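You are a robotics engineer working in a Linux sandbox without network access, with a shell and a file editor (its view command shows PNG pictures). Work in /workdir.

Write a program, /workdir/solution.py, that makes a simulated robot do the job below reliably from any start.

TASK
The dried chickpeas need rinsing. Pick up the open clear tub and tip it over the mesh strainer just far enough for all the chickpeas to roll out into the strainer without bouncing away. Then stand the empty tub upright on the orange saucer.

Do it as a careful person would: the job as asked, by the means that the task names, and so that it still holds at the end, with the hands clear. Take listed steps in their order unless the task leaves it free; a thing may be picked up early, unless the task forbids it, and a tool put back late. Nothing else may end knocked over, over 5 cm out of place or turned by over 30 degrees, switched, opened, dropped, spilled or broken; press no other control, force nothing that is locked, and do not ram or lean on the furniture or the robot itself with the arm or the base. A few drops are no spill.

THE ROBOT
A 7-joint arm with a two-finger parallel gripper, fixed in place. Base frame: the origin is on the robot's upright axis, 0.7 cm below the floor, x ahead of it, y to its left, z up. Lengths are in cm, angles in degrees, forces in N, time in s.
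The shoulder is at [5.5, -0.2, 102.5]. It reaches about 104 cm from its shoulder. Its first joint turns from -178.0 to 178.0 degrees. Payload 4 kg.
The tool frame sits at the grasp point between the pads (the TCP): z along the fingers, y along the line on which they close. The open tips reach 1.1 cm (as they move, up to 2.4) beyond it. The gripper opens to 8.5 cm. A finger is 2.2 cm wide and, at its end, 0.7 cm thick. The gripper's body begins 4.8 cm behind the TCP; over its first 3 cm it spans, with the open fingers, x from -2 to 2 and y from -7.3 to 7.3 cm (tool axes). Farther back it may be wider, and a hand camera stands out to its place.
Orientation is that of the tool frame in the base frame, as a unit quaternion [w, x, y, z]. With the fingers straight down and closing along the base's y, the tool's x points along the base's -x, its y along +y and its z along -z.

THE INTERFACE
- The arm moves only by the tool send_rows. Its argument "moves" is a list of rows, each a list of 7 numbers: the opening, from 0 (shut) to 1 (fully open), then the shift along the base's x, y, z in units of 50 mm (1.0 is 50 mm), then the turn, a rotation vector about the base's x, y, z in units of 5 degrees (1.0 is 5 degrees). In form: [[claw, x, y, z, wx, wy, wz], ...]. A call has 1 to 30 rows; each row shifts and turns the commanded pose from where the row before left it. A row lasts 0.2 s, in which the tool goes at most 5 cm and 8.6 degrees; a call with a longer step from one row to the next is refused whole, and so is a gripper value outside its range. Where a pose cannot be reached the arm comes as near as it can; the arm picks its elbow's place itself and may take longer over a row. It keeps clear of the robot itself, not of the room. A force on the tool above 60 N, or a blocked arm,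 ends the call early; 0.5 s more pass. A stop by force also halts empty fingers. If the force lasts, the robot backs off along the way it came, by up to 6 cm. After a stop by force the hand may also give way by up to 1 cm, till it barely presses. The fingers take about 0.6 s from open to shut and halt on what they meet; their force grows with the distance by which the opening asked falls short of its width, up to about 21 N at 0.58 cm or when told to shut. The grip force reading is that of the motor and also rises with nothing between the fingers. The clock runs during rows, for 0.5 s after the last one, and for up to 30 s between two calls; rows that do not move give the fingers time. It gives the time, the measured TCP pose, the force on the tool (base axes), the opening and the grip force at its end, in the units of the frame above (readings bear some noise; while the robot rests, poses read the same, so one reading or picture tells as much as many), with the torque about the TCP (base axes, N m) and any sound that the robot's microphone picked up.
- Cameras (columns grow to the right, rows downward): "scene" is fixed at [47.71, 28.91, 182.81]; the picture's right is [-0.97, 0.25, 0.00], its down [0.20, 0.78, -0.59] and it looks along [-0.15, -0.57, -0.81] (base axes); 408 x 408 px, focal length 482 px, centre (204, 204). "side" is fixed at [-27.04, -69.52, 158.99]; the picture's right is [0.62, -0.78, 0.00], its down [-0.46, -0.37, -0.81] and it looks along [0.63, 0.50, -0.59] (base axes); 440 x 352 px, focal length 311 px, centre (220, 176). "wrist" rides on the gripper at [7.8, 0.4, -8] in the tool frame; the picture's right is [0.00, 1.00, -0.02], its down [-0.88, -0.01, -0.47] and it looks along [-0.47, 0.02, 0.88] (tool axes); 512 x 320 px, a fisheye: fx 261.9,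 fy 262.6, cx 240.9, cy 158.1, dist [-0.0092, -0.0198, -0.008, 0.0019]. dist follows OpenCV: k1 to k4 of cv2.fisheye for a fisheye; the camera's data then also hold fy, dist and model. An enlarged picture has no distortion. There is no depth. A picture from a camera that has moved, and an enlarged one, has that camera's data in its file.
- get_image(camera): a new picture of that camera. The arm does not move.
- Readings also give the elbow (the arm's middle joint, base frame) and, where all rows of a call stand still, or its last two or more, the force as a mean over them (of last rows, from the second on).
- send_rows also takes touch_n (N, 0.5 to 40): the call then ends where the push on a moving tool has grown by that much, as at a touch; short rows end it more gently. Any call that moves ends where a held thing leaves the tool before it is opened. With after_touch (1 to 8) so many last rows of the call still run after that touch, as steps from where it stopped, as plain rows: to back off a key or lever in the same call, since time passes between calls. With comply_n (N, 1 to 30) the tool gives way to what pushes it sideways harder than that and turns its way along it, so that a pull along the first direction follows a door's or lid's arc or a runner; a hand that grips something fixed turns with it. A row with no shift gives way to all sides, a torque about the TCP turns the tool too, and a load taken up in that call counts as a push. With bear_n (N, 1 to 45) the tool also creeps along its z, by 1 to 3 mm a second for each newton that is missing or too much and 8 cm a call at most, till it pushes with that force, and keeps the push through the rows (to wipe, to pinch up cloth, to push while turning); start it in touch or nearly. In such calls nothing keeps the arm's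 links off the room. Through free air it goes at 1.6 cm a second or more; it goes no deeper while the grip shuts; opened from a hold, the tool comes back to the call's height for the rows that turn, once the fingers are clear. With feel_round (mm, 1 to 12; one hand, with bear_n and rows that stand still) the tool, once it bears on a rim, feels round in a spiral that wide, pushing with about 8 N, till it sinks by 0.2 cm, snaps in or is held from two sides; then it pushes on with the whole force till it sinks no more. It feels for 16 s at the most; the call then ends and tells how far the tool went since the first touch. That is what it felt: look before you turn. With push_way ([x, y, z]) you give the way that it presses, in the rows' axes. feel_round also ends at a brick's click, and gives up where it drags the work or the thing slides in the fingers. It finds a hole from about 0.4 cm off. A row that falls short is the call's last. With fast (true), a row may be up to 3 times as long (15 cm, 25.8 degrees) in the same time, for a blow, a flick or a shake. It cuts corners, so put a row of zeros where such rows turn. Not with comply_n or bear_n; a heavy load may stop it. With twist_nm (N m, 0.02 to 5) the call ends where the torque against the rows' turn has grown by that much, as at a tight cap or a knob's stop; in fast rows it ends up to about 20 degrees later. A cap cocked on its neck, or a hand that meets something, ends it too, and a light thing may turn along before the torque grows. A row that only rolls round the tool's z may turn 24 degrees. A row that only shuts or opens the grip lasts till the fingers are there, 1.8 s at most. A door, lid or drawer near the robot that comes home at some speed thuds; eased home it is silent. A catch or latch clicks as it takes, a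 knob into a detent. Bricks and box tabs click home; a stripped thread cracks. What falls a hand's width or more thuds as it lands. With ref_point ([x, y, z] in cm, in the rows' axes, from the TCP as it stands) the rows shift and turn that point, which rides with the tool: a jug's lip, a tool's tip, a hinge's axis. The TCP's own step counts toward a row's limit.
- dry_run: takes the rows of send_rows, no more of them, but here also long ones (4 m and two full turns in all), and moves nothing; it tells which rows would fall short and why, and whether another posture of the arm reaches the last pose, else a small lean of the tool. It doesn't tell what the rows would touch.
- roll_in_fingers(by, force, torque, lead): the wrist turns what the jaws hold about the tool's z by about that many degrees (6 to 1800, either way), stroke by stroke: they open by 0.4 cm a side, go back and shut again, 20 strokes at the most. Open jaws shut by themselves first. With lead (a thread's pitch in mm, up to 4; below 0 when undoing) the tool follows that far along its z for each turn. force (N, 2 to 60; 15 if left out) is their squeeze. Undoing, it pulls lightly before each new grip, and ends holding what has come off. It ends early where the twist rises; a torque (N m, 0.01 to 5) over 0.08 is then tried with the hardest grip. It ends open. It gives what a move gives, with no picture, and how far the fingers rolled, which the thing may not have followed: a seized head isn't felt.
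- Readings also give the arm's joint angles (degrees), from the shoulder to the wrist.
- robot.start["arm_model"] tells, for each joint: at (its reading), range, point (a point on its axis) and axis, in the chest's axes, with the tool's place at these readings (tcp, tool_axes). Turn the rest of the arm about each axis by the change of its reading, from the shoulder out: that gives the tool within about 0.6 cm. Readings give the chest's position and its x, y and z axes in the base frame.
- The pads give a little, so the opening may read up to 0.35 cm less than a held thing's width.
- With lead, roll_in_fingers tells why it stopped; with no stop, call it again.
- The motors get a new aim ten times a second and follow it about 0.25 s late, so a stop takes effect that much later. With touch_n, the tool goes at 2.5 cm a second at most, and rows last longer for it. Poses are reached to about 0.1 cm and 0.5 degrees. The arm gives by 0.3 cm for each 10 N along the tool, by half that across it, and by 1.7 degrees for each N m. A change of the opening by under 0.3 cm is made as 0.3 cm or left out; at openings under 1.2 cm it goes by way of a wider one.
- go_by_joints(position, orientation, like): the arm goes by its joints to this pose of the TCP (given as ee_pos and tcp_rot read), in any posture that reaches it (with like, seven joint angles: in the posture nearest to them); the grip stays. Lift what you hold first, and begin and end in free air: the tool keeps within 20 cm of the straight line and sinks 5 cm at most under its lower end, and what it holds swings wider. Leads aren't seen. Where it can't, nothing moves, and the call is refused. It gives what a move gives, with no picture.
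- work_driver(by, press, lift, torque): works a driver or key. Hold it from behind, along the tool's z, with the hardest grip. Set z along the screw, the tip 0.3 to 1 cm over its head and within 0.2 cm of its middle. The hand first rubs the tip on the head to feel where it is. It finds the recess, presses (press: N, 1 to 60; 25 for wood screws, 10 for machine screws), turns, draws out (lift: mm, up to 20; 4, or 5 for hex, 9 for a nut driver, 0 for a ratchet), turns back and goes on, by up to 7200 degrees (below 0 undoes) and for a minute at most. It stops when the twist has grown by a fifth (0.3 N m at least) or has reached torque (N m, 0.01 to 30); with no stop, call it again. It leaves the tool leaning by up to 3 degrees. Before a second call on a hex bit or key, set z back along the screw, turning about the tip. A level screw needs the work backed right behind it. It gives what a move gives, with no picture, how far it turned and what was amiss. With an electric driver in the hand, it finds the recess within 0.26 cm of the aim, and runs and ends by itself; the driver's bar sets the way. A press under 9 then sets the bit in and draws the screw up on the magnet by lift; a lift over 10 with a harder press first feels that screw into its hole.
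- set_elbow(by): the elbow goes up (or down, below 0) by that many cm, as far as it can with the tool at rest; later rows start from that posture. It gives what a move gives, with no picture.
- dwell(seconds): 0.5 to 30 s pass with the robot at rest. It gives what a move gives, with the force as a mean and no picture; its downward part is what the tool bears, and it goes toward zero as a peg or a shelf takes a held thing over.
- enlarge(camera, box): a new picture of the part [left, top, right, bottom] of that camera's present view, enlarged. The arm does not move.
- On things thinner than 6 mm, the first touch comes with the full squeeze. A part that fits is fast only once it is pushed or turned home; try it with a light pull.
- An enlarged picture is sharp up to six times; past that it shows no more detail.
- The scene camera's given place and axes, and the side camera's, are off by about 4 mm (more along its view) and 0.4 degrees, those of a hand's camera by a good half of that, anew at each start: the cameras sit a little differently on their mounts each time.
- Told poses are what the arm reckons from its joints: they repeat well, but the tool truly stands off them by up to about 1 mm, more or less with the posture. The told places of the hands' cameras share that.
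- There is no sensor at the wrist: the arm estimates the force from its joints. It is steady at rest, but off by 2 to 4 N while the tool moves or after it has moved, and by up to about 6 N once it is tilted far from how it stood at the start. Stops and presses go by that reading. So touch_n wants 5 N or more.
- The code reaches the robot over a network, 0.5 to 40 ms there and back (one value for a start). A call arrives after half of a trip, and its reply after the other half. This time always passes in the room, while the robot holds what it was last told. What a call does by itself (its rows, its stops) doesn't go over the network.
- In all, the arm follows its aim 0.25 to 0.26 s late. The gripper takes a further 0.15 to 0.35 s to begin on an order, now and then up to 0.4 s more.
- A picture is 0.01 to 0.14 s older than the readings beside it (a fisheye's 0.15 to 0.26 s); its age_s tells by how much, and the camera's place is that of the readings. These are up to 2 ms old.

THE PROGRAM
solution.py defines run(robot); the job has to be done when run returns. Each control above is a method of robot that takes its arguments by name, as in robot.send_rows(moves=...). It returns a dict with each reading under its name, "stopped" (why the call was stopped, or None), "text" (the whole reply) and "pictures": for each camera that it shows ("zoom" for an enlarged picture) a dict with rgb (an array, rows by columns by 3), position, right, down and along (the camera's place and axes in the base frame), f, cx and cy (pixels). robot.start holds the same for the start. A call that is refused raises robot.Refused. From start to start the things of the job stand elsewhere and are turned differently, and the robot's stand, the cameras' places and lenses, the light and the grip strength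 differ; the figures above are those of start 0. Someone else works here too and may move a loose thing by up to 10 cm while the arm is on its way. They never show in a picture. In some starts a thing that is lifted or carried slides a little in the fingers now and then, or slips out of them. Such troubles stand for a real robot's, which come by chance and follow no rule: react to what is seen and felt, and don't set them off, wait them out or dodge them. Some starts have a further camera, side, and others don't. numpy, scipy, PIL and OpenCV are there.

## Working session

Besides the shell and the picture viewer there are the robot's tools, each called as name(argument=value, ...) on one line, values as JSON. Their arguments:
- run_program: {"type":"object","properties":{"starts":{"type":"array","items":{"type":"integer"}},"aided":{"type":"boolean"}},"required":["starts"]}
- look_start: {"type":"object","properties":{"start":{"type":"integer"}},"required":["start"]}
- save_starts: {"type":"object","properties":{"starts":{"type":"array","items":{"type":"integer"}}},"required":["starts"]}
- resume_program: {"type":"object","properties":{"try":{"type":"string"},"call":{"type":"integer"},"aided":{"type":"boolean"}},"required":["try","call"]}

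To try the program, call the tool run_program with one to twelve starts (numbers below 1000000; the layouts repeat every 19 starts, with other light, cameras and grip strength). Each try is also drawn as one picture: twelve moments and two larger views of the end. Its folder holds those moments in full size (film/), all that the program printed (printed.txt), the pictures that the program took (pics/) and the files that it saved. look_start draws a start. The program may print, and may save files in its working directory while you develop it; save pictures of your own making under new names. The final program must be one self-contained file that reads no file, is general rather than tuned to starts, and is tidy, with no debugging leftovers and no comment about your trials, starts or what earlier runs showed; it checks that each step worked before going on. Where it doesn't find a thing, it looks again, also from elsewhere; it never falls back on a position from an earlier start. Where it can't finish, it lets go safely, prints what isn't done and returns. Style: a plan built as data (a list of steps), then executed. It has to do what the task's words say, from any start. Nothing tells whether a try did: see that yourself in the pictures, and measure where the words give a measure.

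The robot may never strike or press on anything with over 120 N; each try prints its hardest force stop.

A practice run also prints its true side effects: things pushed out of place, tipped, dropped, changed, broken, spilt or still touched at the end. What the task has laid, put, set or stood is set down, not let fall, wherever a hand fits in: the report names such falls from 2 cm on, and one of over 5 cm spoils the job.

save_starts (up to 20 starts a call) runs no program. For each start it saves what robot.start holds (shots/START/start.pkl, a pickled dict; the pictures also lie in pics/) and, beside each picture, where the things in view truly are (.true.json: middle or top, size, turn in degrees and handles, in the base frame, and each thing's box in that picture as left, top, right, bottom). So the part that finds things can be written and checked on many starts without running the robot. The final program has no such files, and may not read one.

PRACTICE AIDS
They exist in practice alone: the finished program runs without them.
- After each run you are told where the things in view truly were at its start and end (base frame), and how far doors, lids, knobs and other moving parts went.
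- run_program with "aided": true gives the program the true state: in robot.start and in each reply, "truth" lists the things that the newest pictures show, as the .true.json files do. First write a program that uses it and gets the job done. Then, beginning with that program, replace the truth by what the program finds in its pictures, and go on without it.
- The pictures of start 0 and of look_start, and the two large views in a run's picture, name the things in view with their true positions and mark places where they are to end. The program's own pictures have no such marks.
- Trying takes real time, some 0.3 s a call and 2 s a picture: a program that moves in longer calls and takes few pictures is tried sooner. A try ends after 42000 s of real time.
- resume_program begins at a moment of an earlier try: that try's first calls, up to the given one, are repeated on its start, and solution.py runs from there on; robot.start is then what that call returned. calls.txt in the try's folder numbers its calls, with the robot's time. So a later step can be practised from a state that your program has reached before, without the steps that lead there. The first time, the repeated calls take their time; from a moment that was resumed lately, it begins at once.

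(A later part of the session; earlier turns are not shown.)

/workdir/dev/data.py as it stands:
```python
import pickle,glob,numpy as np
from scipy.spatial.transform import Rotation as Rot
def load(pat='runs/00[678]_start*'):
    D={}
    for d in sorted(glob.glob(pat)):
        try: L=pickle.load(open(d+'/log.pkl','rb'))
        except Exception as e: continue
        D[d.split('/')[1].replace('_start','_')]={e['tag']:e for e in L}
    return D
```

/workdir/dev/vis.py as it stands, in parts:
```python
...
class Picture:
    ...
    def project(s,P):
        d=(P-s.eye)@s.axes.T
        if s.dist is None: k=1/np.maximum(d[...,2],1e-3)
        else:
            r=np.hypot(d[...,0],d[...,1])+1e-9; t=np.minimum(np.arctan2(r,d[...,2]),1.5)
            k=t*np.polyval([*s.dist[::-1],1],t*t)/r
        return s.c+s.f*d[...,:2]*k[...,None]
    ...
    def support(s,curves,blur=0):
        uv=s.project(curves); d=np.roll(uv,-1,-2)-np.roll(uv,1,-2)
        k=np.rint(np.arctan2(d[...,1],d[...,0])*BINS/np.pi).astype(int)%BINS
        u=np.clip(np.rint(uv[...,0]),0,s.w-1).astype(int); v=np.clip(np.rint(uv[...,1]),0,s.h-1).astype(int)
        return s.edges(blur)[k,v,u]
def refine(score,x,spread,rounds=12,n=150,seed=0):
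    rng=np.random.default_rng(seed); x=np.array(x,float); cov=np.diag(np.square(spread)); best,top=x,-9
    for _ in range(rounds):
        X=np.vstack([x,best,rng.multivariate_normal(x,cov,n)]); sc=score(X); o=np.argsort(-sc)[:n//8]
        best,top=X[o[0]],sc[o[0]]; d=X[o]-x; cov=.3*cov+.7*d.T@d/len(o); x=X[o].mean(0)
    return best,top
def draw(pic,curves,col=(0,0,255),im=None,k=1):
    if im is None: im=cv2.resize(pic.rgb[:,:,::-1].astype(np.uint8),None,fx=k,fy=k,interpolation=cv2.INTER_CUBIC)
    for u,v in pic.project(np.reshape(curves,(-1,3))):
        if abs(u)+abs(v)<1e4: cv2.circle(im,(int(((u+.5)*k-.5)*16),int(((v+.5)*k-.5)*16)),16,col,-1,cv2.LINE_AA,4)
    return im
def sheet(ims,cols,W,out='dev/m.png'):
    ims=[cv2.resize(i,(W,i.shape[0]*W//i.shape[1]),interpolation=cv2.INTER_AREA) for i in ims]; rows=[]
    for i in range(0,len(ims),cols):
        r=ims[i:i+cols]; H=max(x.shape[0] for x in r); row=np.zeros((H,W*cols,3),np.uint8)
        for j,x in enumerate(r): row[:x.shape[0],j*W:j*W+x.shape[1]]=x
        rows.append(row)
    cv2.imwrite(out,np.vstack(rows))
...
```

View /workdir/dev/m.png

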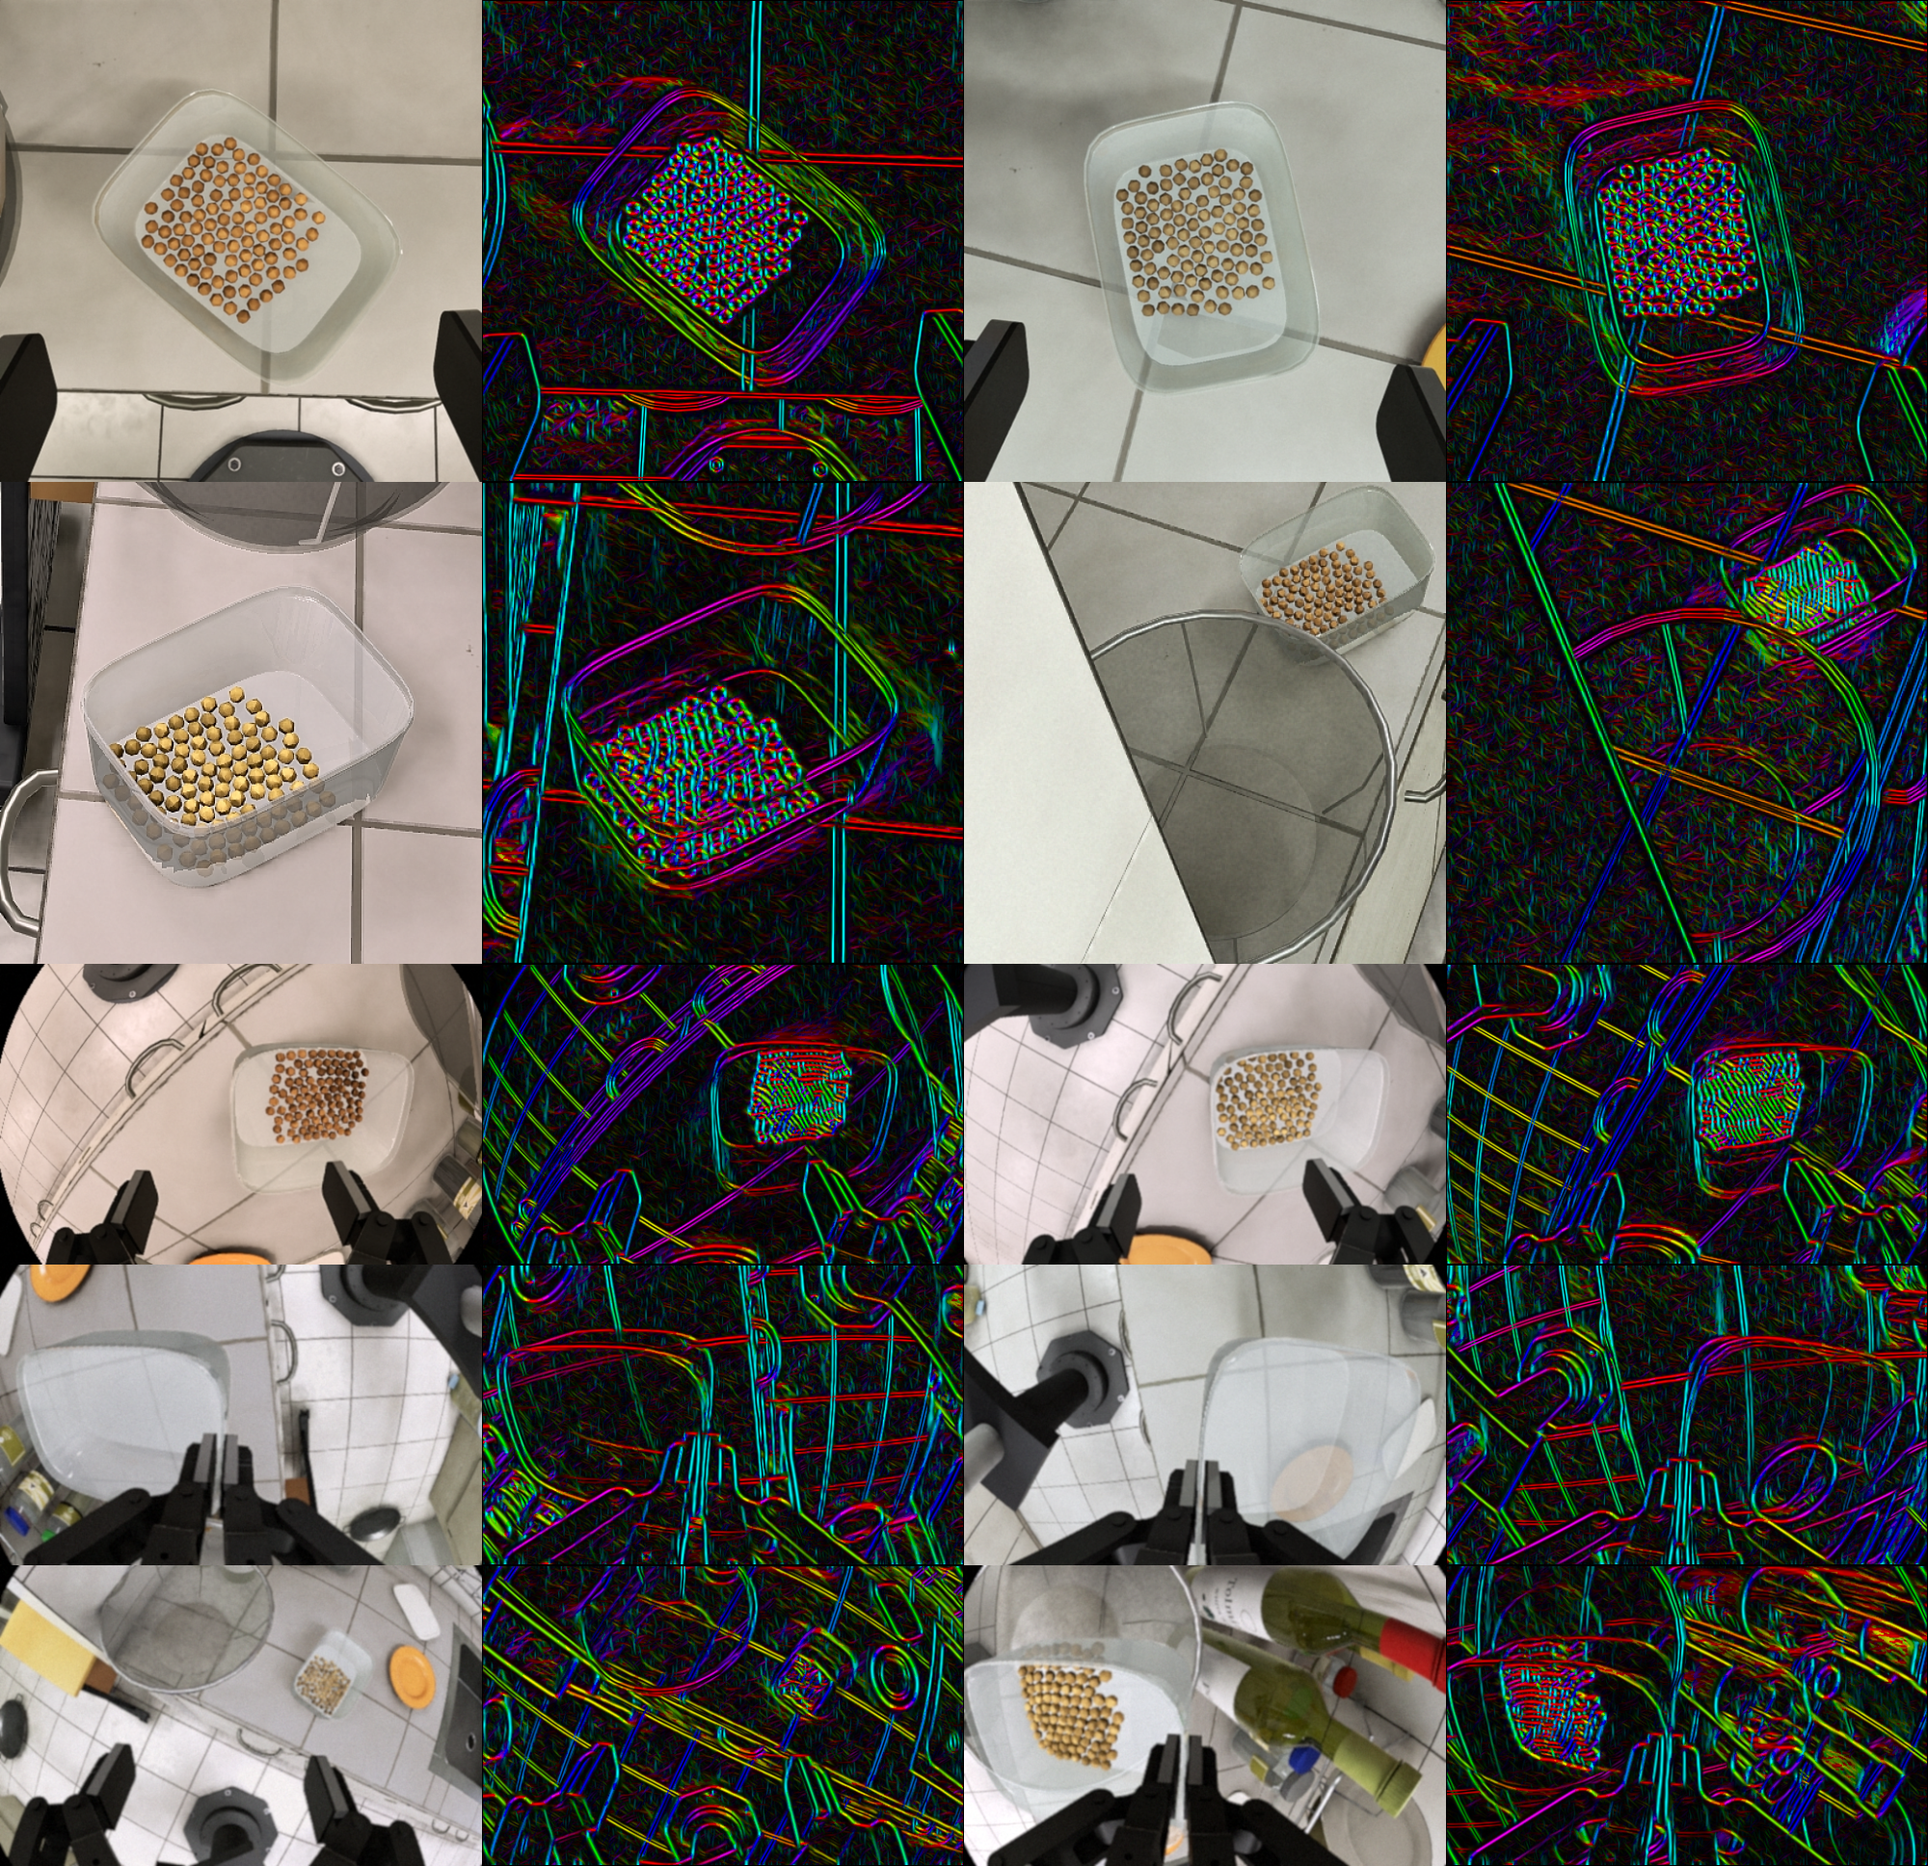

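```bash
cd /workdir && cat > dev/shape.py <<'E'
import sys,time; sys.path.insert(0,'dev')
from data import *; from vis import *
D=load('runs/008_start*')
def outline(a,b,n,N=96):
    t=np.arange(N)*2*np.pi/N; c,s=np.cos(t),np.sin(t)
    r=(abs(c)**n[:,None]+abs(s)**n[:,None])**(-1/n[:,None])
    return a[:,None]*r*c,b[:,None]*r*s
def curve(X):  # x y z yaw a b n
    u,v=outline(X[:,4],X[:,5],X[:,6]); c,s=np.cos(np.radians(X[:,3:4])),np.sin(np.radians(X[:,3:4]))
    return np.stack([X[:,:1]+c*u-s*v,X[:,1:2]+s*u+c*v,X[:,2:3]+0*u],-1)
ims=[]
for k,L in D.items():
    t=L['v2']['T']['food tub']; z0,z1=t['foot_top_z']
    for tag in ('v2_tub','s_tub'):
        p=Picture(L[tag]['pic']); x0=np.r_[t['centre'][:2],z1-.1,t['yaw'],7.25,5.35,6]
        x,s=refine(lambda X:p.support(curve(X),6).mean(1),x0,[.7,.7,0,1,0,0,0])
        x,s=refine(lambda X:p.support(curve(X),2).mean(1),x,[.2,.2,0,1,.2,.2,1],rounds=20)
        f=x.copy(); f[2]=z0+.3; f[4:6]-=.7
        f,s2=refine(lambda X:p.support(curve(X),1).mean(1),f,[0,0,.3*(tag=='s_tub'),0,.3,.3,1],rounds=20,n=400)
        print(k,tag,np.round(x[:4]-x0[:4],2),np.round(x[4:],2),'%.2f'%s,'| floor z %.2f'%(f[2]-z0),np.round(f[4:],2),'%.2f'%s2)
        ims.append(draw(p,curve(np.array([x,f])),k=2))
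sheet(ims[:9],3,660)
E
python3 dev/shape.py
```

```text
008_10 v2_tub [-0.31 -0.03  0.   -0.98] [7.02 5.31 4.9 ] 0.91 | floor z 0.30 [6.49 4.79 4.8 ] 0.77
008_10 s_tub [ 0.73 -0.03 -0.   -0.07] [7.15 5.49 5.33] 0.84 | floor z 0.32 [6.48 4.83 5.28] 0.61
008_11 v2_tub [ 0.09  0.08  0.   -0.11] [7.05 5.29 4.74] 0.87 | floor z 0.30 [6.3  4.79 4.83] 0.67
008_11 s_tub [ 0.35 -0.08 -0.   -0.04] [7.2  5.39 4.4 ] 0.80 | floor z 0.05 [6.5  4.86 4.86] 0.51
008_12 v2_tub [-0.01 -0.3   0.    0.52] [7.11 5.43 4.64] 0.89 | floor z 0.30 [6.57 4.86 4.68] 0.79
008_12 s_tub [ 0.08 -1.23  0.   -0.07] [7.1  5.24 5.35] 0.84 | floor z 0.08 [6.48 4.85 4.94] 0.59
008_13 v2_tub [-0.27  0.34 -0.   -1.03] [7.21 5.33 4.71] 0.90 | floor z 0.30 [6.44 4.76 4.69] 0.76
008_13 s_tub [ 0.87 -0.89  0.   -1.1 ] [7.37 5.44 4.74] 0.82 | floor z 0.26 [6.59 4.87 4.88] 0.85
008_14 v2_tub [-0.14  0.23 -0.    0.5 ] [6.93 5.27 5.4 ] 0.89 | floor z 0.30 [6.45 4.74 4.76] 0.74
008_14 s_tub [-0.36  0.48 -0.   -0.58] [7.38 5.53 4.89] 0.84 | floor z 0.29 [6.58 4.92 4.88] 0.64
008_15 v2_tub [-0.09  0.3   0.    0.72] [7.22 5.47 5.03] 0.88 | floor z 0.30 [6.77 4.88 4.65] 0.71
008_15 s_tub [-0.04  1.05  0.    0.6 ] [7.23 5.38 4.8 ] 0.82 | floor z 0.03 [6.52 5.05 4.92] 0.55
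008_16 v2_tub [-0.09  0.01  0.   -0.53] [7.13 5.38 4.92] 0.87 | floor z 0.30 [6.58 4.87 4.79] 0.77
008_16 s_tub [-0.38  0.38 -0.    0.23] [7.29 5.39 4.28] 0.78 | floor z 0.30 [6.55 4.86 4.87] 0.57
008_2 v2_tub [-0.19  0.18  0.    0.36] [7.11 5.31 4.91] 0.86 | floor z 0.30 [6.38 4.77 4.88] 0.65
008_2 s_tub [ 0.05 -1.27 -0.   -0.5 ] [7.1  5.2  5.25] 0.83 | floor z 0.11 [6.47 4.82 4.71] 0.57
008_4 v2_tub [-0.37 -0.08  0.    0.33] [7.22 5.33 5.09] 0.86 | floor z 0.30 [6.45 4.79 4.63] 0.77
008_4 s_tub [ 0.67  0.47  0.   -0.31] [7.25 5.39 4.75] 0.84 | floor z -0.12 [6.69 4.92 4.79] 0.81
008_6 v2_tub [ 0.29  0.06  0.   -0.28] [7.06 5.35 4.8 ] 0.88 | floor z 0.30 [6.56 4.85 4.67] 0.73
008_6 s_tub [-0.97 -0.55 -0.    0.41] [7.15 5.43 5.18] 0.80 | floor z 0.90 [6.42 5.16 5.09] 0.56
008_8 v2_tub [-0.03  0.24 -0.   -0.46] [7.08 5.34 4.71] 0.92 | floor z 0.30 [6.31 4.78 4.8 ] 0.72
008_8 s_tub [ 0.03  0.51  0.   -0.87] [7.1  5.31 5.97] 0.82 | floor z 0.02 [6.55 4.96 4.69] 0.61
008_9 v2_tub [-0.48  0.26  0.   -0.54] [7.12 5.34 4.84] 0.92 | floor z 0.30 [6.33 4.81 4.76] 0.70
008_9 s_tub [ 0.01  0.44  0.   -0.93] [7.2  5.52 5.37] 0.84 | floor z 0.27 [6.58 4.92 5.03] 0.65
```

View /workdir/dev/m.png

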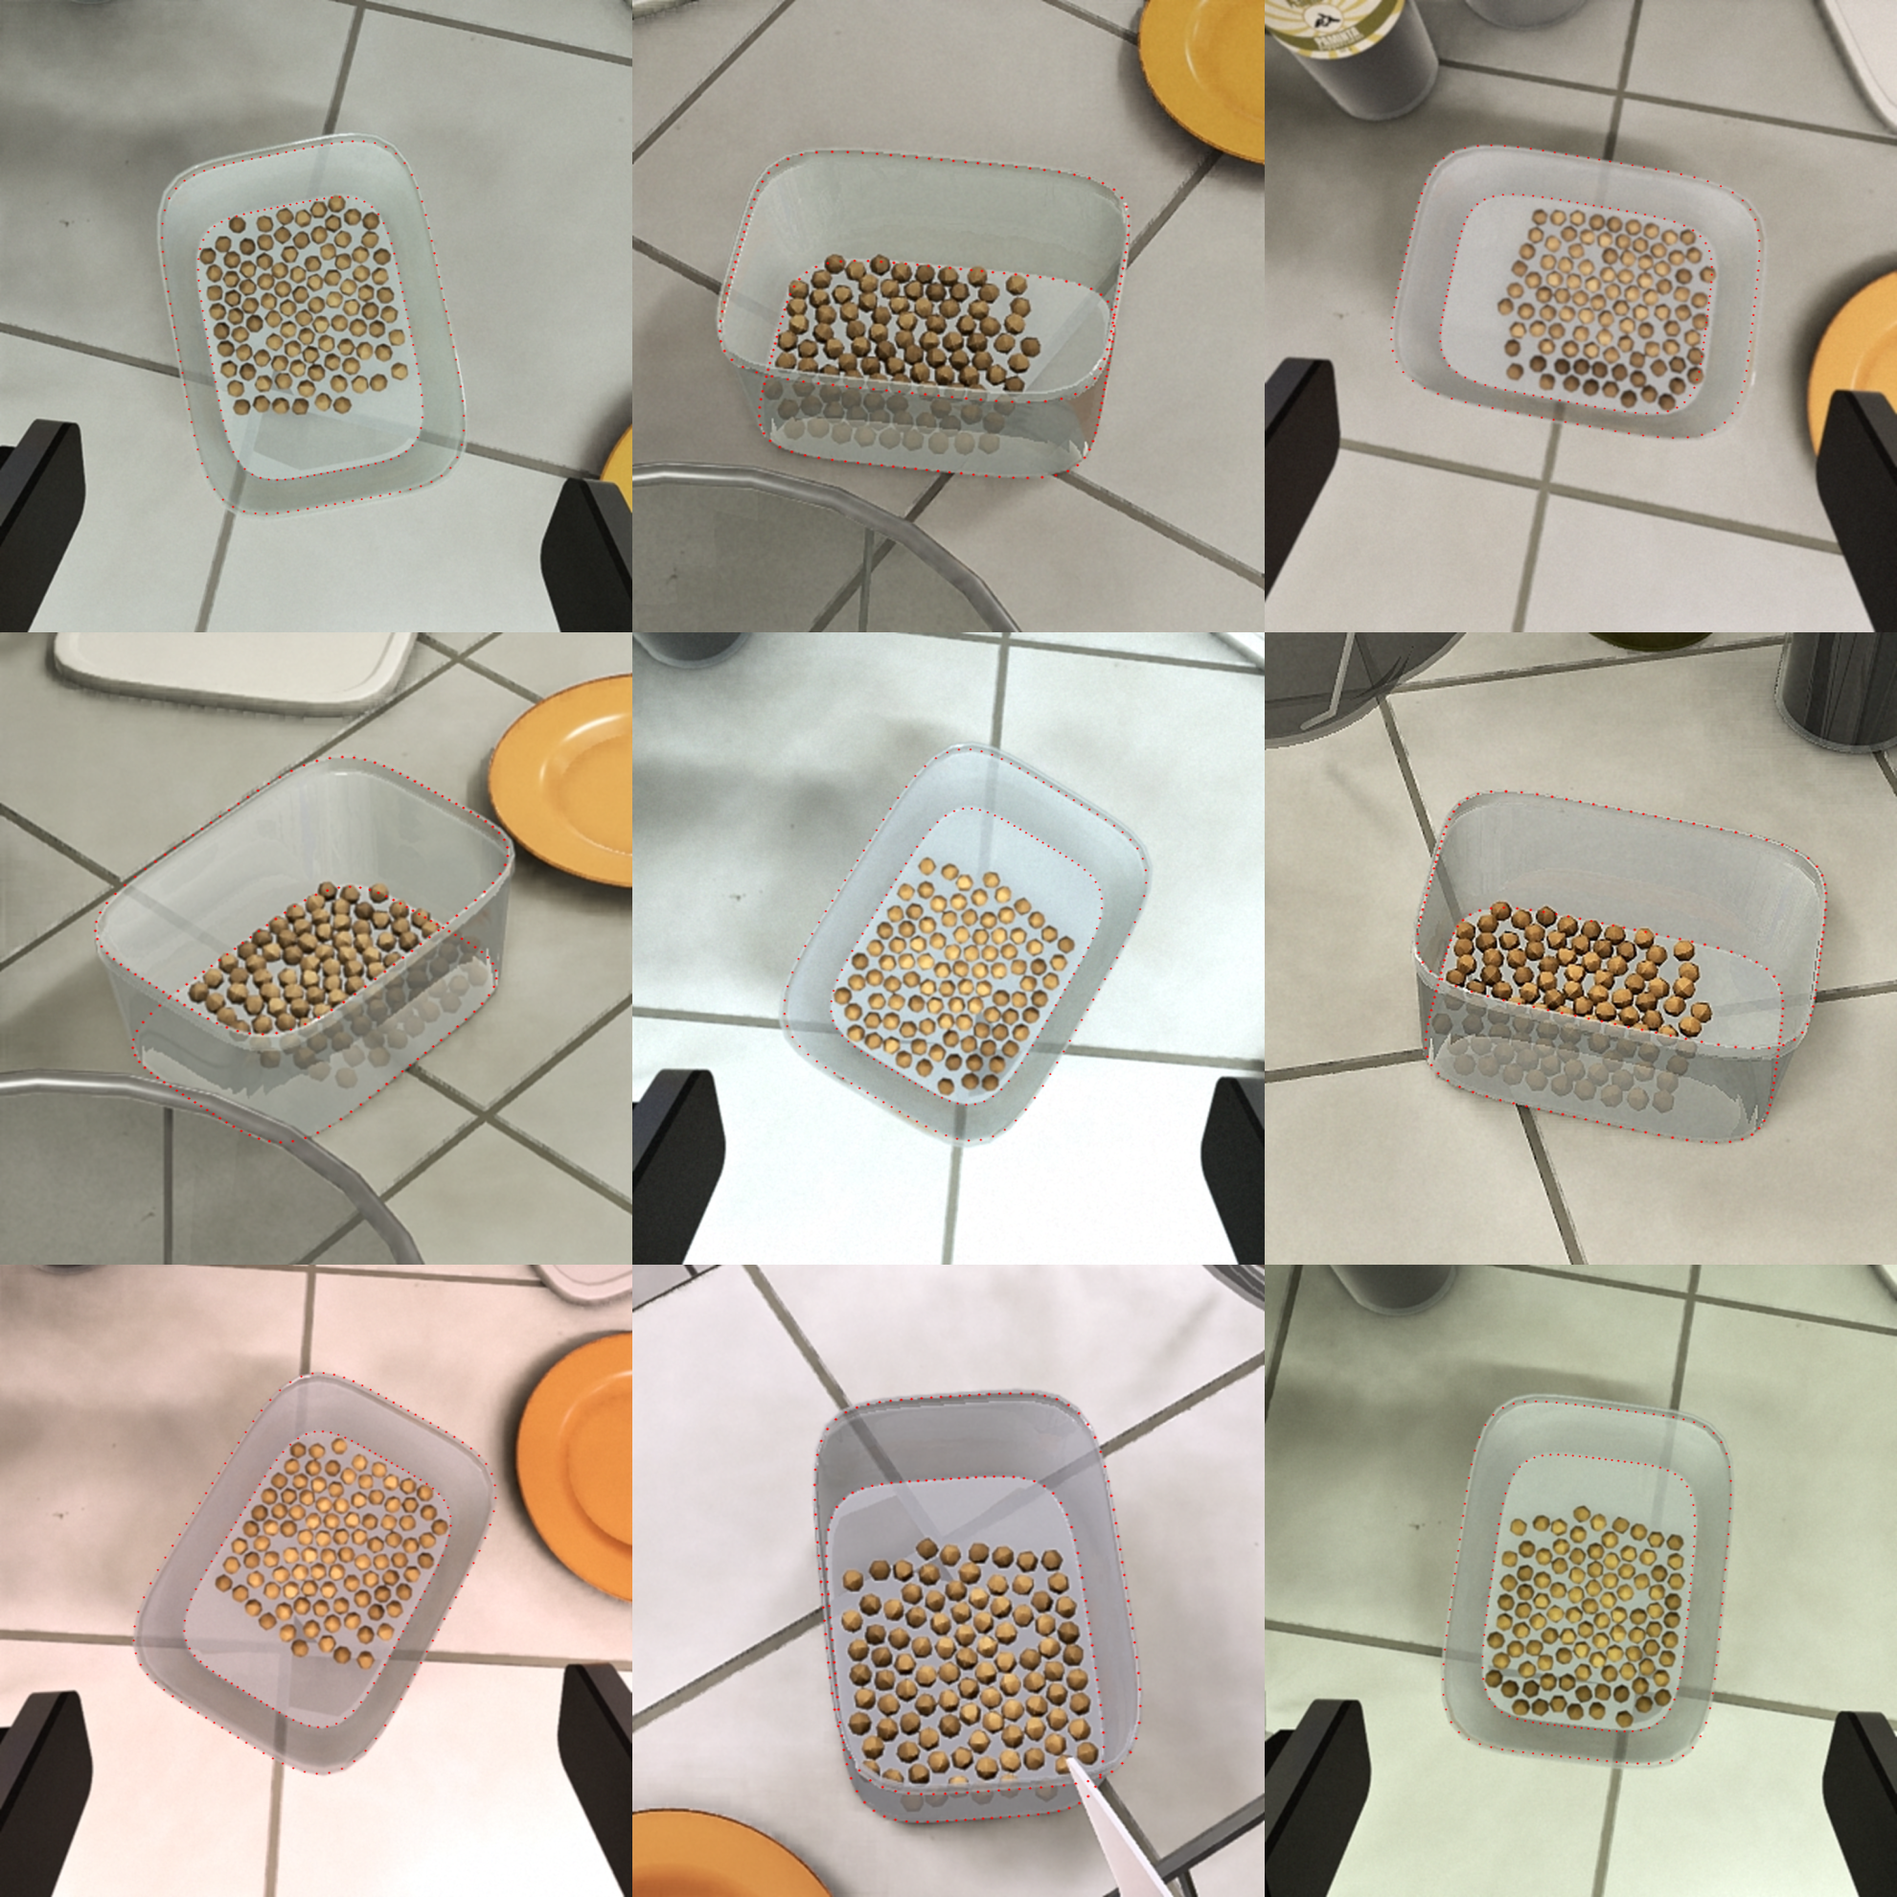

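```bash
cd /workdir && cat >> dev/data.py <<'E'
import json
def shots():
    out={}
    for n in range(200):
        try: st=pickle.load(open(f'shots/{n}/start.pkl','rb'))
        except Exception: continue
        T={}
        for f in glob.glob(f'shots/{n}/pics/*.true.json'):
            for t in json.load(open(f))['things']:
                if 'size' in t: T[t['name']]=t
        out[n]=(st,T)
    return out
E
python3 - <<'E'
import sys,time; sys.path.insert(0,'dev')
from data import *; from vis import *
S=shots(); print({(k,tuple(t['size'])) for st,T in S.values() for k,t in T.items()})
def bal(p):
    px=p.rgb.reshape(-1,3); l=px.sum(1); ok=(l>np.percentile(l,40))&(px.max(1)<250)
    w=np.median(px[ok],0); return p.rgb/w,w
ims=[]
def stat(p,T,name):
    im,w=bal(p); hsv=cv2.cvtColor(im,cv2.COLOR_RGB2HSV); c=np.array(T['saucer']['centre'])
    P=np.array([c+[r*np.cos(a),r*np.sin(a),0] for r in (1,3,5) for a in np.arange(0,6.28,.3)]); uv=np.rint(p.project(P)).astype(int)
    v=hsv[np.clip(uv[:,1],0,p.h-1),np.clip(uv[:,0],0,p.w-1)]; print(name,w,np.round(np.percentile(v,[10,50,90],axis=0).T,2).tolist())
    m=(hsv[...,0]>12)&(hsv[...,0]<52)&(hsv[...,1]>.5)&(hsv[...,2]>.6)
    o=p.rgb[:,:,::-1].astype(np.uint8)//2; o[m]=(0,0,255); ims.append(o)
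np.set_printoptions(precision=2,suppress=True)
for n,(st,T) in S.items(): stat(Picture(st['pictures']['scene']),T,n)
for k,L in load().items(): stat(Picture(L['v1']['pic']),L['v1']['T'],k)
sheet(ims,8,250)
E
```

```text
{('wine bottle', (7.6, 7.6, 33.5)), ('peppercorn jar', (6.2, 6.2, 18.0)), ('food tub', (14.6, 10.8, 6.2)), ('saucer', (14.0, 14.0, 1.8)), ('mesh strainer', (25.4, 24.8, 12.3)), ('melamine plate', (22.4, 22.4, 2.0))}
0 [209. 227. 202.] [[34.84, 36.58, 37.2], [0.61, 0.63, 0.65], [1.19, 1.21, 1.22]]
1 [224. 210. 207.] [[26.33, 31.56, 35.97], [0.42, 0.5, 0.56], [1.07, 1.14, 1.14]]
2 [205. 206. 195.] [[32.61, 35.47, 36.11], [0.52, 0.53, 0.55], [1.19, 1.22, 1.23]]
3 [211. 208. 199.] [[28.83, 32.4, 34.18], [0.46, 0.53, 0.57], [1.13, 1.19, 1.21]]
4 [220. 200. 168.] [[33.45, 36.85, 37.92], [0.57, 0.59, 0.64], [1.11, 1.15, 1.16]]
5 [196. 205. 188.] [[37.67, 41.35, 42.41], [0.65, 0.66, 0.74], [1.05, 1.16, 1.17]]
6 [209. 192. 186.] [[39.3, 41.56, 42.15], [0.58, 0.6, 0.63], [1.11, 1.14, 1.15]]
7 [227. 213. 190.] [[38.79, 45.26, 46.84], [0.55, 0.58, 0.63], [1.11, 1.12, 1.12]]
8 [208. 194. 197.] [[34.75, 36.86, 37.42], [0.6, 0.61, 0.64], [1.13, 1.16, 1.18]]
9 [222. 219. 203.] [[31.46, 39.09, 40.37], [0.43, 0.49, 0.53], [1.1, 1.15, 1.15]]
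10 [190. 186. 173.] [[39.7, 41.34, 42.28], [0.63, 0.64, 0.66], [1.05, 1.07, 1.09]]
11 [209. 205. 191.] [[35.8, 36.69, 37.39], [0.52, 0.55, 0.56], [1.07, 1.09, 1.1]]
12 [202. 195. 181.] [[33.17, 35.74, 37.0], [0.58, 0.6, 0.62], [0.99, 1.03, 1.06]]
13 [215. 204. 205.] [[30.33, 33.39, 34.29], [0.61, 0.62, 0.64], [0.98, 1.02, 1.03]]
14 [212. 215. 190.] [[32.14, 34.22, 35.17], [0.61, 0.62, 0.66], [0.97, 1.06, 1.08]]
15 [206. 182. 173.] [[36.12, 40.19, 41.29], [0.57, 0.6, 0.64], [1.12, 1.19, 1.22]]
16 [192. 191. 182.] [[31.85, 34.68, 35.34], [0.69, 0.71, 0.74], [1.07, 1.16, 1.18]]
17 [212. 215. 199.] [[33.79, 36.31, 36.91], [0.59, 0.64, 0.65], [1.07, 1.19, 1.2]]
18 [217. 194. 189.] [[32.15, 33.1, 33.97], [0.59, 0.61, 0.63], [1.12, 1.16, 1.17]]
19 [218. 210. 208.] [[36.39, 38.73, 39.83], [0.58, 0.59, 0.61], [1.16, 1.17, 1.17]]
20 [173. 173. 166.] [[32.15, 35.24, 36.02], [0.53, 0.57, 0.61], [1.2, 1.31, 1.34]]
21 [209. 212. 197.] [[32.94, 35.66, 36.64], [0.65, 0.67, 0.69], [1.05, 1.09, 1.1]]
22 [210. 198. 189.] [[38.2, 40.17, 41.38], [0.56, 0.58, 0.6], [1.1, 1.13, 1.16]]
23 [193. 206. 200.] [[35.49, 38.67, 39.53], [0.51, 0.55, 0.59], [1.09, 1.12, 1.14]]
24 [210. 216. 193.] [[36.16, 39.12, 40.54], [0.56, 0.61, 0.63], [1.2, 1.21, 1.21]]
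25 [195. 196. 182.] [[33.05, 35.32, 36.14], [0.57, 0.6, 0.62], [1.02, 1.08, 1.1]]
26 [189. 206. 185.] [[32.95, 35.89, 36.71], [0.6, 0.62, 0.64], [1.05, 1.08, 1.09]]
27 [231. 222. 209.] [[32.67, 36.42, 37.41], [0.59, 0.6, 0.62], [1.09, 1.1, 1.1]]
28 [177. 188. 165.] [[34.54, 37.13, 38.27], [0.7, 0.71, 0.74], [1.13, 1.21, 1.23]]
29 [176. 182. 176.] [[35.28, 38.68, 39.33], [0.71, 0.72, 0.74], [1.16, 1.18, 1.2]]
30 [205. 203. 183.] [[32.38, 35.83, 36.57], [0.54, 0.57, 0.6], [1.03, 1.09, 1.11]]
31 [219. 203. 204.] [[31.05, 32.91, 33.79], [0.6, 0.61, 0.62], [1.07, 1.12, 1.13]]
32 [224. 206. 201.] [[28.49, 32.25, 33.66], [0.55, 0.59, 0.62], [1.07, 1.12, 1.13]]
33 [179. 181. 160.] [[33.37, 37.08, 37.96], [0.57, 0.62, 0.7], [1.0, 1.09, 1.11]]
34 [210. 218. 196.] [[35.66, 37.34, 38.34], [0.59, 0.6, 0.63], [1.02, 1.07, 1.08]]
35 [204. 216. 204.] [[38.98, 41.1, 42.0], [0.57, 0.58, 0.61], [1.08, 1.11, 1.12]]
36 [214. 190. 176.] [[31.94, 33.13, 33.98], [0.63, 0.65, 0.66], [1.06, 1.09, 1.11]]
37 [215. 203. 189.] [[31.06, 35.97, 36.51], [0.55, 0.57, 0.61], [1.0, 1.1, 1.12]]
006_0 [219. 225. 200.] [[36.3, 38.13, 39.06], [0.62, 0.67, 0.69], [1.05, 1.09, 1.12]]
006_5 [198. 212. 208.] [[38.01, 40.0, 40.38], [0.67, 0.69, 0.71], [1.15, 1.18, 1.2]]
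007_0 [219. 225. 200.] [[36.17, 38.23, 39.04], [0.63, 0.67, 0.69], [1.06, 1.1, 1.12]]
007_1 [214. 214. 198.] [[28.42, 34.13, 35.32], [0.6, 0.62, 0.65], [1.18, 1.19, 1.19]]
007_3 [222. 219. 200.] [[29.08, 31.66, 32.18], [0.49, 0.52, 0.54], [1.01, 1.04, 1.05]]
007_7 [233. 229. 215.] [[35.04, 38.35, 39.31], [0.56, 0.62, 0.65], [1.09, 1.09, 1.09]]
008_10 [193. 206. 188.] [[34.68, 37.74, 38.7], [0.6, 0.64, 0.66], [1.05, 1.08, 1.1]]
008_11 [193. 194. 189.] [[36.06, 37.17, 38.04], [0.55, 0.57, 0.59], [1.07, 1.11, 1.13]]
008_12 [216. 229. 227.] [[35.5, 37.05, 38.23], [0.57, 0.59, 0.61], [1.15, 1.18, 1.18]]
008_13 [221. 212. 193.] [[30.34, 32.47, 33.27], [0.52, 0.54, 0.55], [0.95, 0.98, 0.99]]
008_14 [226. 212. 200.] [[33.65, 35.21, 36.04], [0.66, 0.68, 0.7], [1.03, 1.06, 1.08]]
008_15 [218. 190. 176.] [[35.12, 37.85, 38.8], [0.6, 0.63, 0.65], [1.09, 1.13, 1.15]]
008_16 [206. 184. 168.] [[31.81, 33.43, 34.11], [0.65, 0.68, 0.69], [1.14, 1.17, 1.18]]
008_2 [192. 185. 183.] [[33.88, 35.89, 36.69], [0.6, 0.63, 0.65], [1.17, 1.21, 1.23]]
008_4 [199. 208. 187.] [[30.28, 31.69, 32.91], [0.55, 0.59, 0.61], [1.08, 1.12, 1.14]]
008_6 [212. 199. 198.] [[35.04, 36.63, 37.42], [0.53, 0.56, 0.58], [1.08, 1.12, 1.14]]
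008_8 [196. 189. 196.] [[35.86, 38.47, 39.33], [0.63, 0.68, 0.71], [1.08, 1.15, 1.16]]
008_9 [219. 218. 211.] [[33.34, 35.71, 36.33], [0.51, 0.57, 0.58], [1.06, 1.1, 1.12]]
```

View /workdir/dev/m.png

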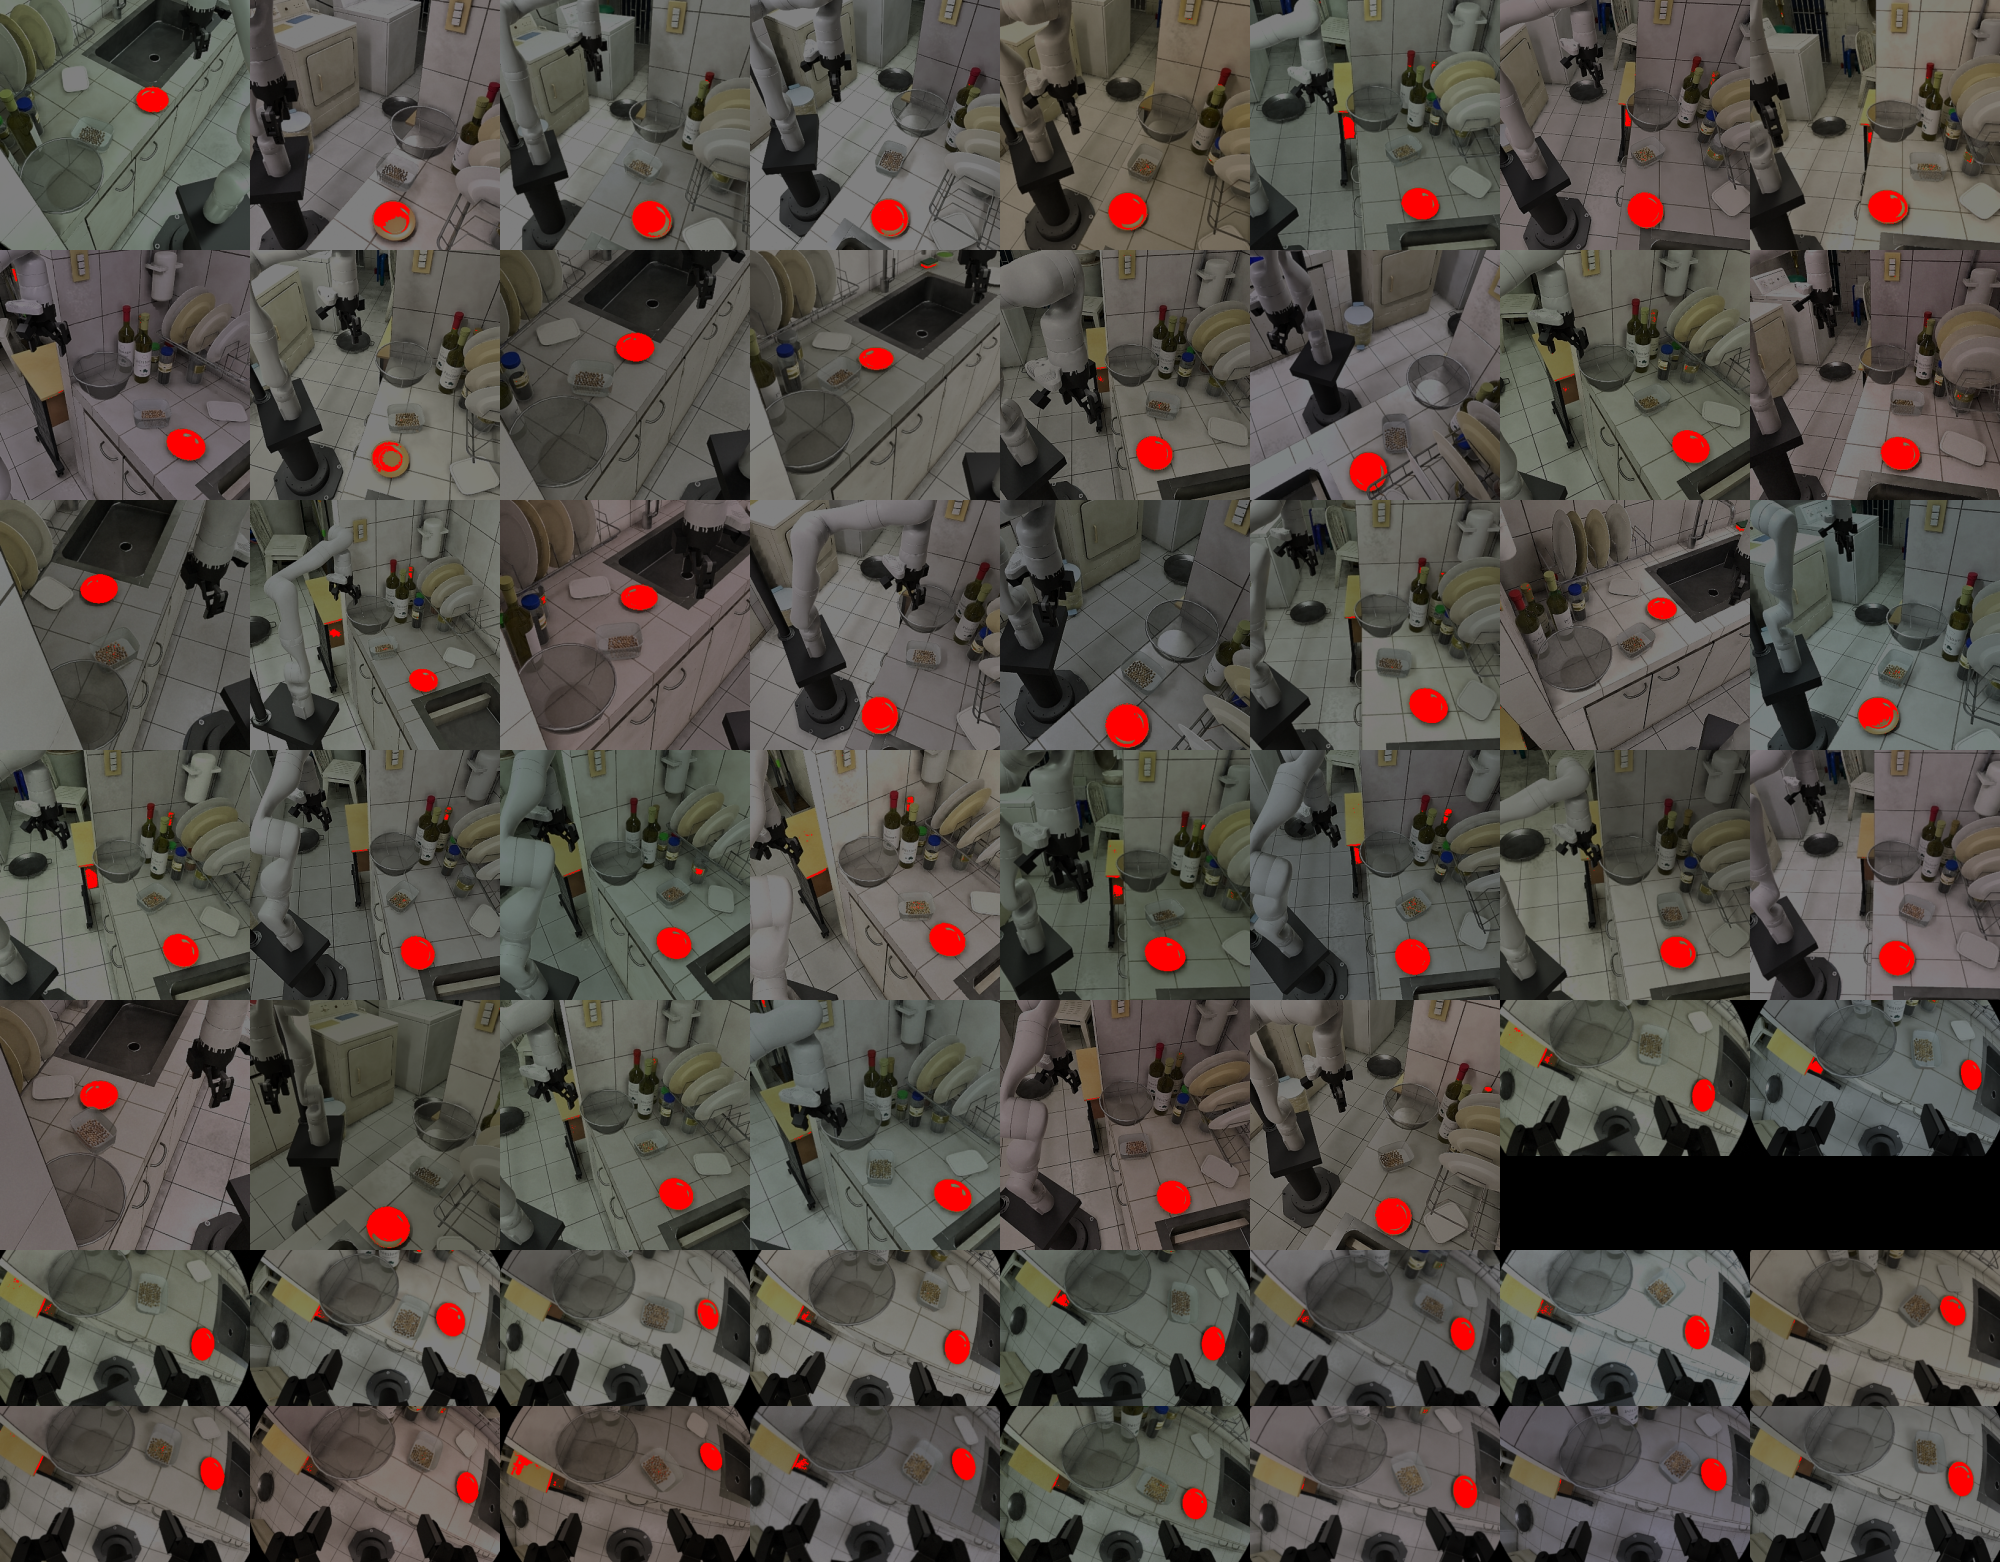

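```bash
cd /workdir && cat > dev/shape2.py <<'E'
import sys,time; sys.path.insert(0,'dev')
from data import *; from vis import *
np.set_printoptions(precision=2,suppress=True)
D=load('runs/008_start*')
t=np.arange(72)*2*np.pi/72
def curve(X): return np.stack([X[:,:1]+X[:,3:4]*np.cos(t),X[:,1:2]+X[:,3:4]*np.sin(t),X[:,2:3]+0*t],-1)
ims=[]
for k,L in D.items():
    T=L['v2']['T']['mesh strainer']; z0,z1=T['foot_top_z']
    for tag in ('v1_S','s_S'):
        p=Picture(L[tag]['pic']); x0=np.r_[T['centre'][:2],z1-.25,12.3]
        x,s=refine(lambda X:p.support(curve(X),6).mean(1),x0,[.7,.7,0,.2])
        x,s=refine(lambda X:p.support(curve(X),3).mean(1),x,[.2,.2,0,.2],rounds=20)
        f=x.copy(); f[2]=z0+.5; f[3]=6
        f,s2=refine(lambda X:p.support(curve(X),2).mean(1),f,[0,0,.5*(tag=='s_S'),1],rounds=20,n=400)
        print(k,tag,x[:2]-x0[:2],T['yaw'],'R %.2f %.2f'%(x[3],s),'| floor z %.2f'%(f[2]-z0),f[3:],'%.2f'%s2)
        ims.append(draw(p,curve(np.array([x,f])),k=2))
sheet(ims[:12],4,490)
E
python3 dev/shape2.py
```

```text
008_10 v1_S [-0.24 -0.07] -57.0 R 12.98 0.90 | floor z 0.50 [7.31] 0.55
008_10 s_S [ 0.53 -0.41] -57.0 R 12.84 0.75 | floor z -0.07 [7.41] 0.60
008_11 v1_S [-0.22 -0.29] -36.0 R 12.87 0.88 | floor z 0.50 [7.3] 0.52
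008_11 s_S [ 0.02 -0.43] -36.0 R 12.81 0.68 | floor z -0.13 [7.49] 0.63
008_12 v1_S [ 0.14 -0.27] -51.0 R 13.08 0.91 | floor z 0.50 [7.4] 0.56
008_12 s_S [-0.02 -1.96] -51.0 R 12.63 0.87 | floor z 0.27 [7.29] 0.62
008_13 v1_S [-0.18  0.69] -58.0 R 12.82 0.91 | floor z 0.50 [7.25] 0.36
008_13 s_S [ 1.09 -0.17] -58.0 R 12.92 0.95 | floor z -0.27 [7.45] 0.72
008_14 v1_S [-0.53  0.15] -56.0 R 12.78 0.91 | floor z 0.50 [7.2] 0.54
008_14 s_S [0.31 0.14] -56.0 R 13.01 0.82 | floor z 0.43 [7.37] 0.59
008_15 v1_S [0.49 0.63] -39.0 R 13.17 0.91 | floor z 0.50 [7.24] 0.40
008_15 s_S [0.11 1.8 ] -39.0 R 12.87 0.88 | floor z -0.57 [7.5] 0.53
008_16 v1_S [0.66 0.29] -29.0 R 13.25 0.90 | floor z 0.50 [7.49] 0.34
008_16 s_S [-0.69  0.16] -29.0 R 12.72 0.55 | floor z -0.59 [7.21] 0.33
008_2 v1_S [-0.77  0.04] -53.0 R 12.84 0.88 | floor z 0.50 [7.29] 0.49
008_2 s_S [-0.14 -1.32] -53.0 R 12.63 0.91 | floor z 0.07 [7.18] 0.64
008_4 v1_S [-0.23 -0.12] -44.0 R 13.13 0.90 | floor z 0.50 [7.27] 0.49
008_4 s_S [1.01 0.76] -44.0 R 12.93 0.92 | floor z -0.14 [7.43] 0.63
008_6 v1_S [0.62 0.19] -53.0 R 13.23 0.90 | floor z 0.50 [7.4] 0.47
008_6 s_S [-0.62 -0.41] -53.0 R 12.86 0.91 | floor z -0.25 [7.35] 0.59
008_8 v1_S [-0.2   0.12] -34.0 R 12.97 0.91 | floor z 0.50 [7.26] 0.58
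008_8 s_S [0.58 0.96] -34.0 R 12.91 0.86 | floor z -0.06 [7.4] 0.58
008_9 v1_S [-0.38 -0.01] -55.0 R 13.05 0.91 | floor z 0.50 [7.36] 0.62
008_9 s_S [0.54 1.08] -55.0 R 13.07 0.93 | floor z -0.08 [7.31] 0.67
```

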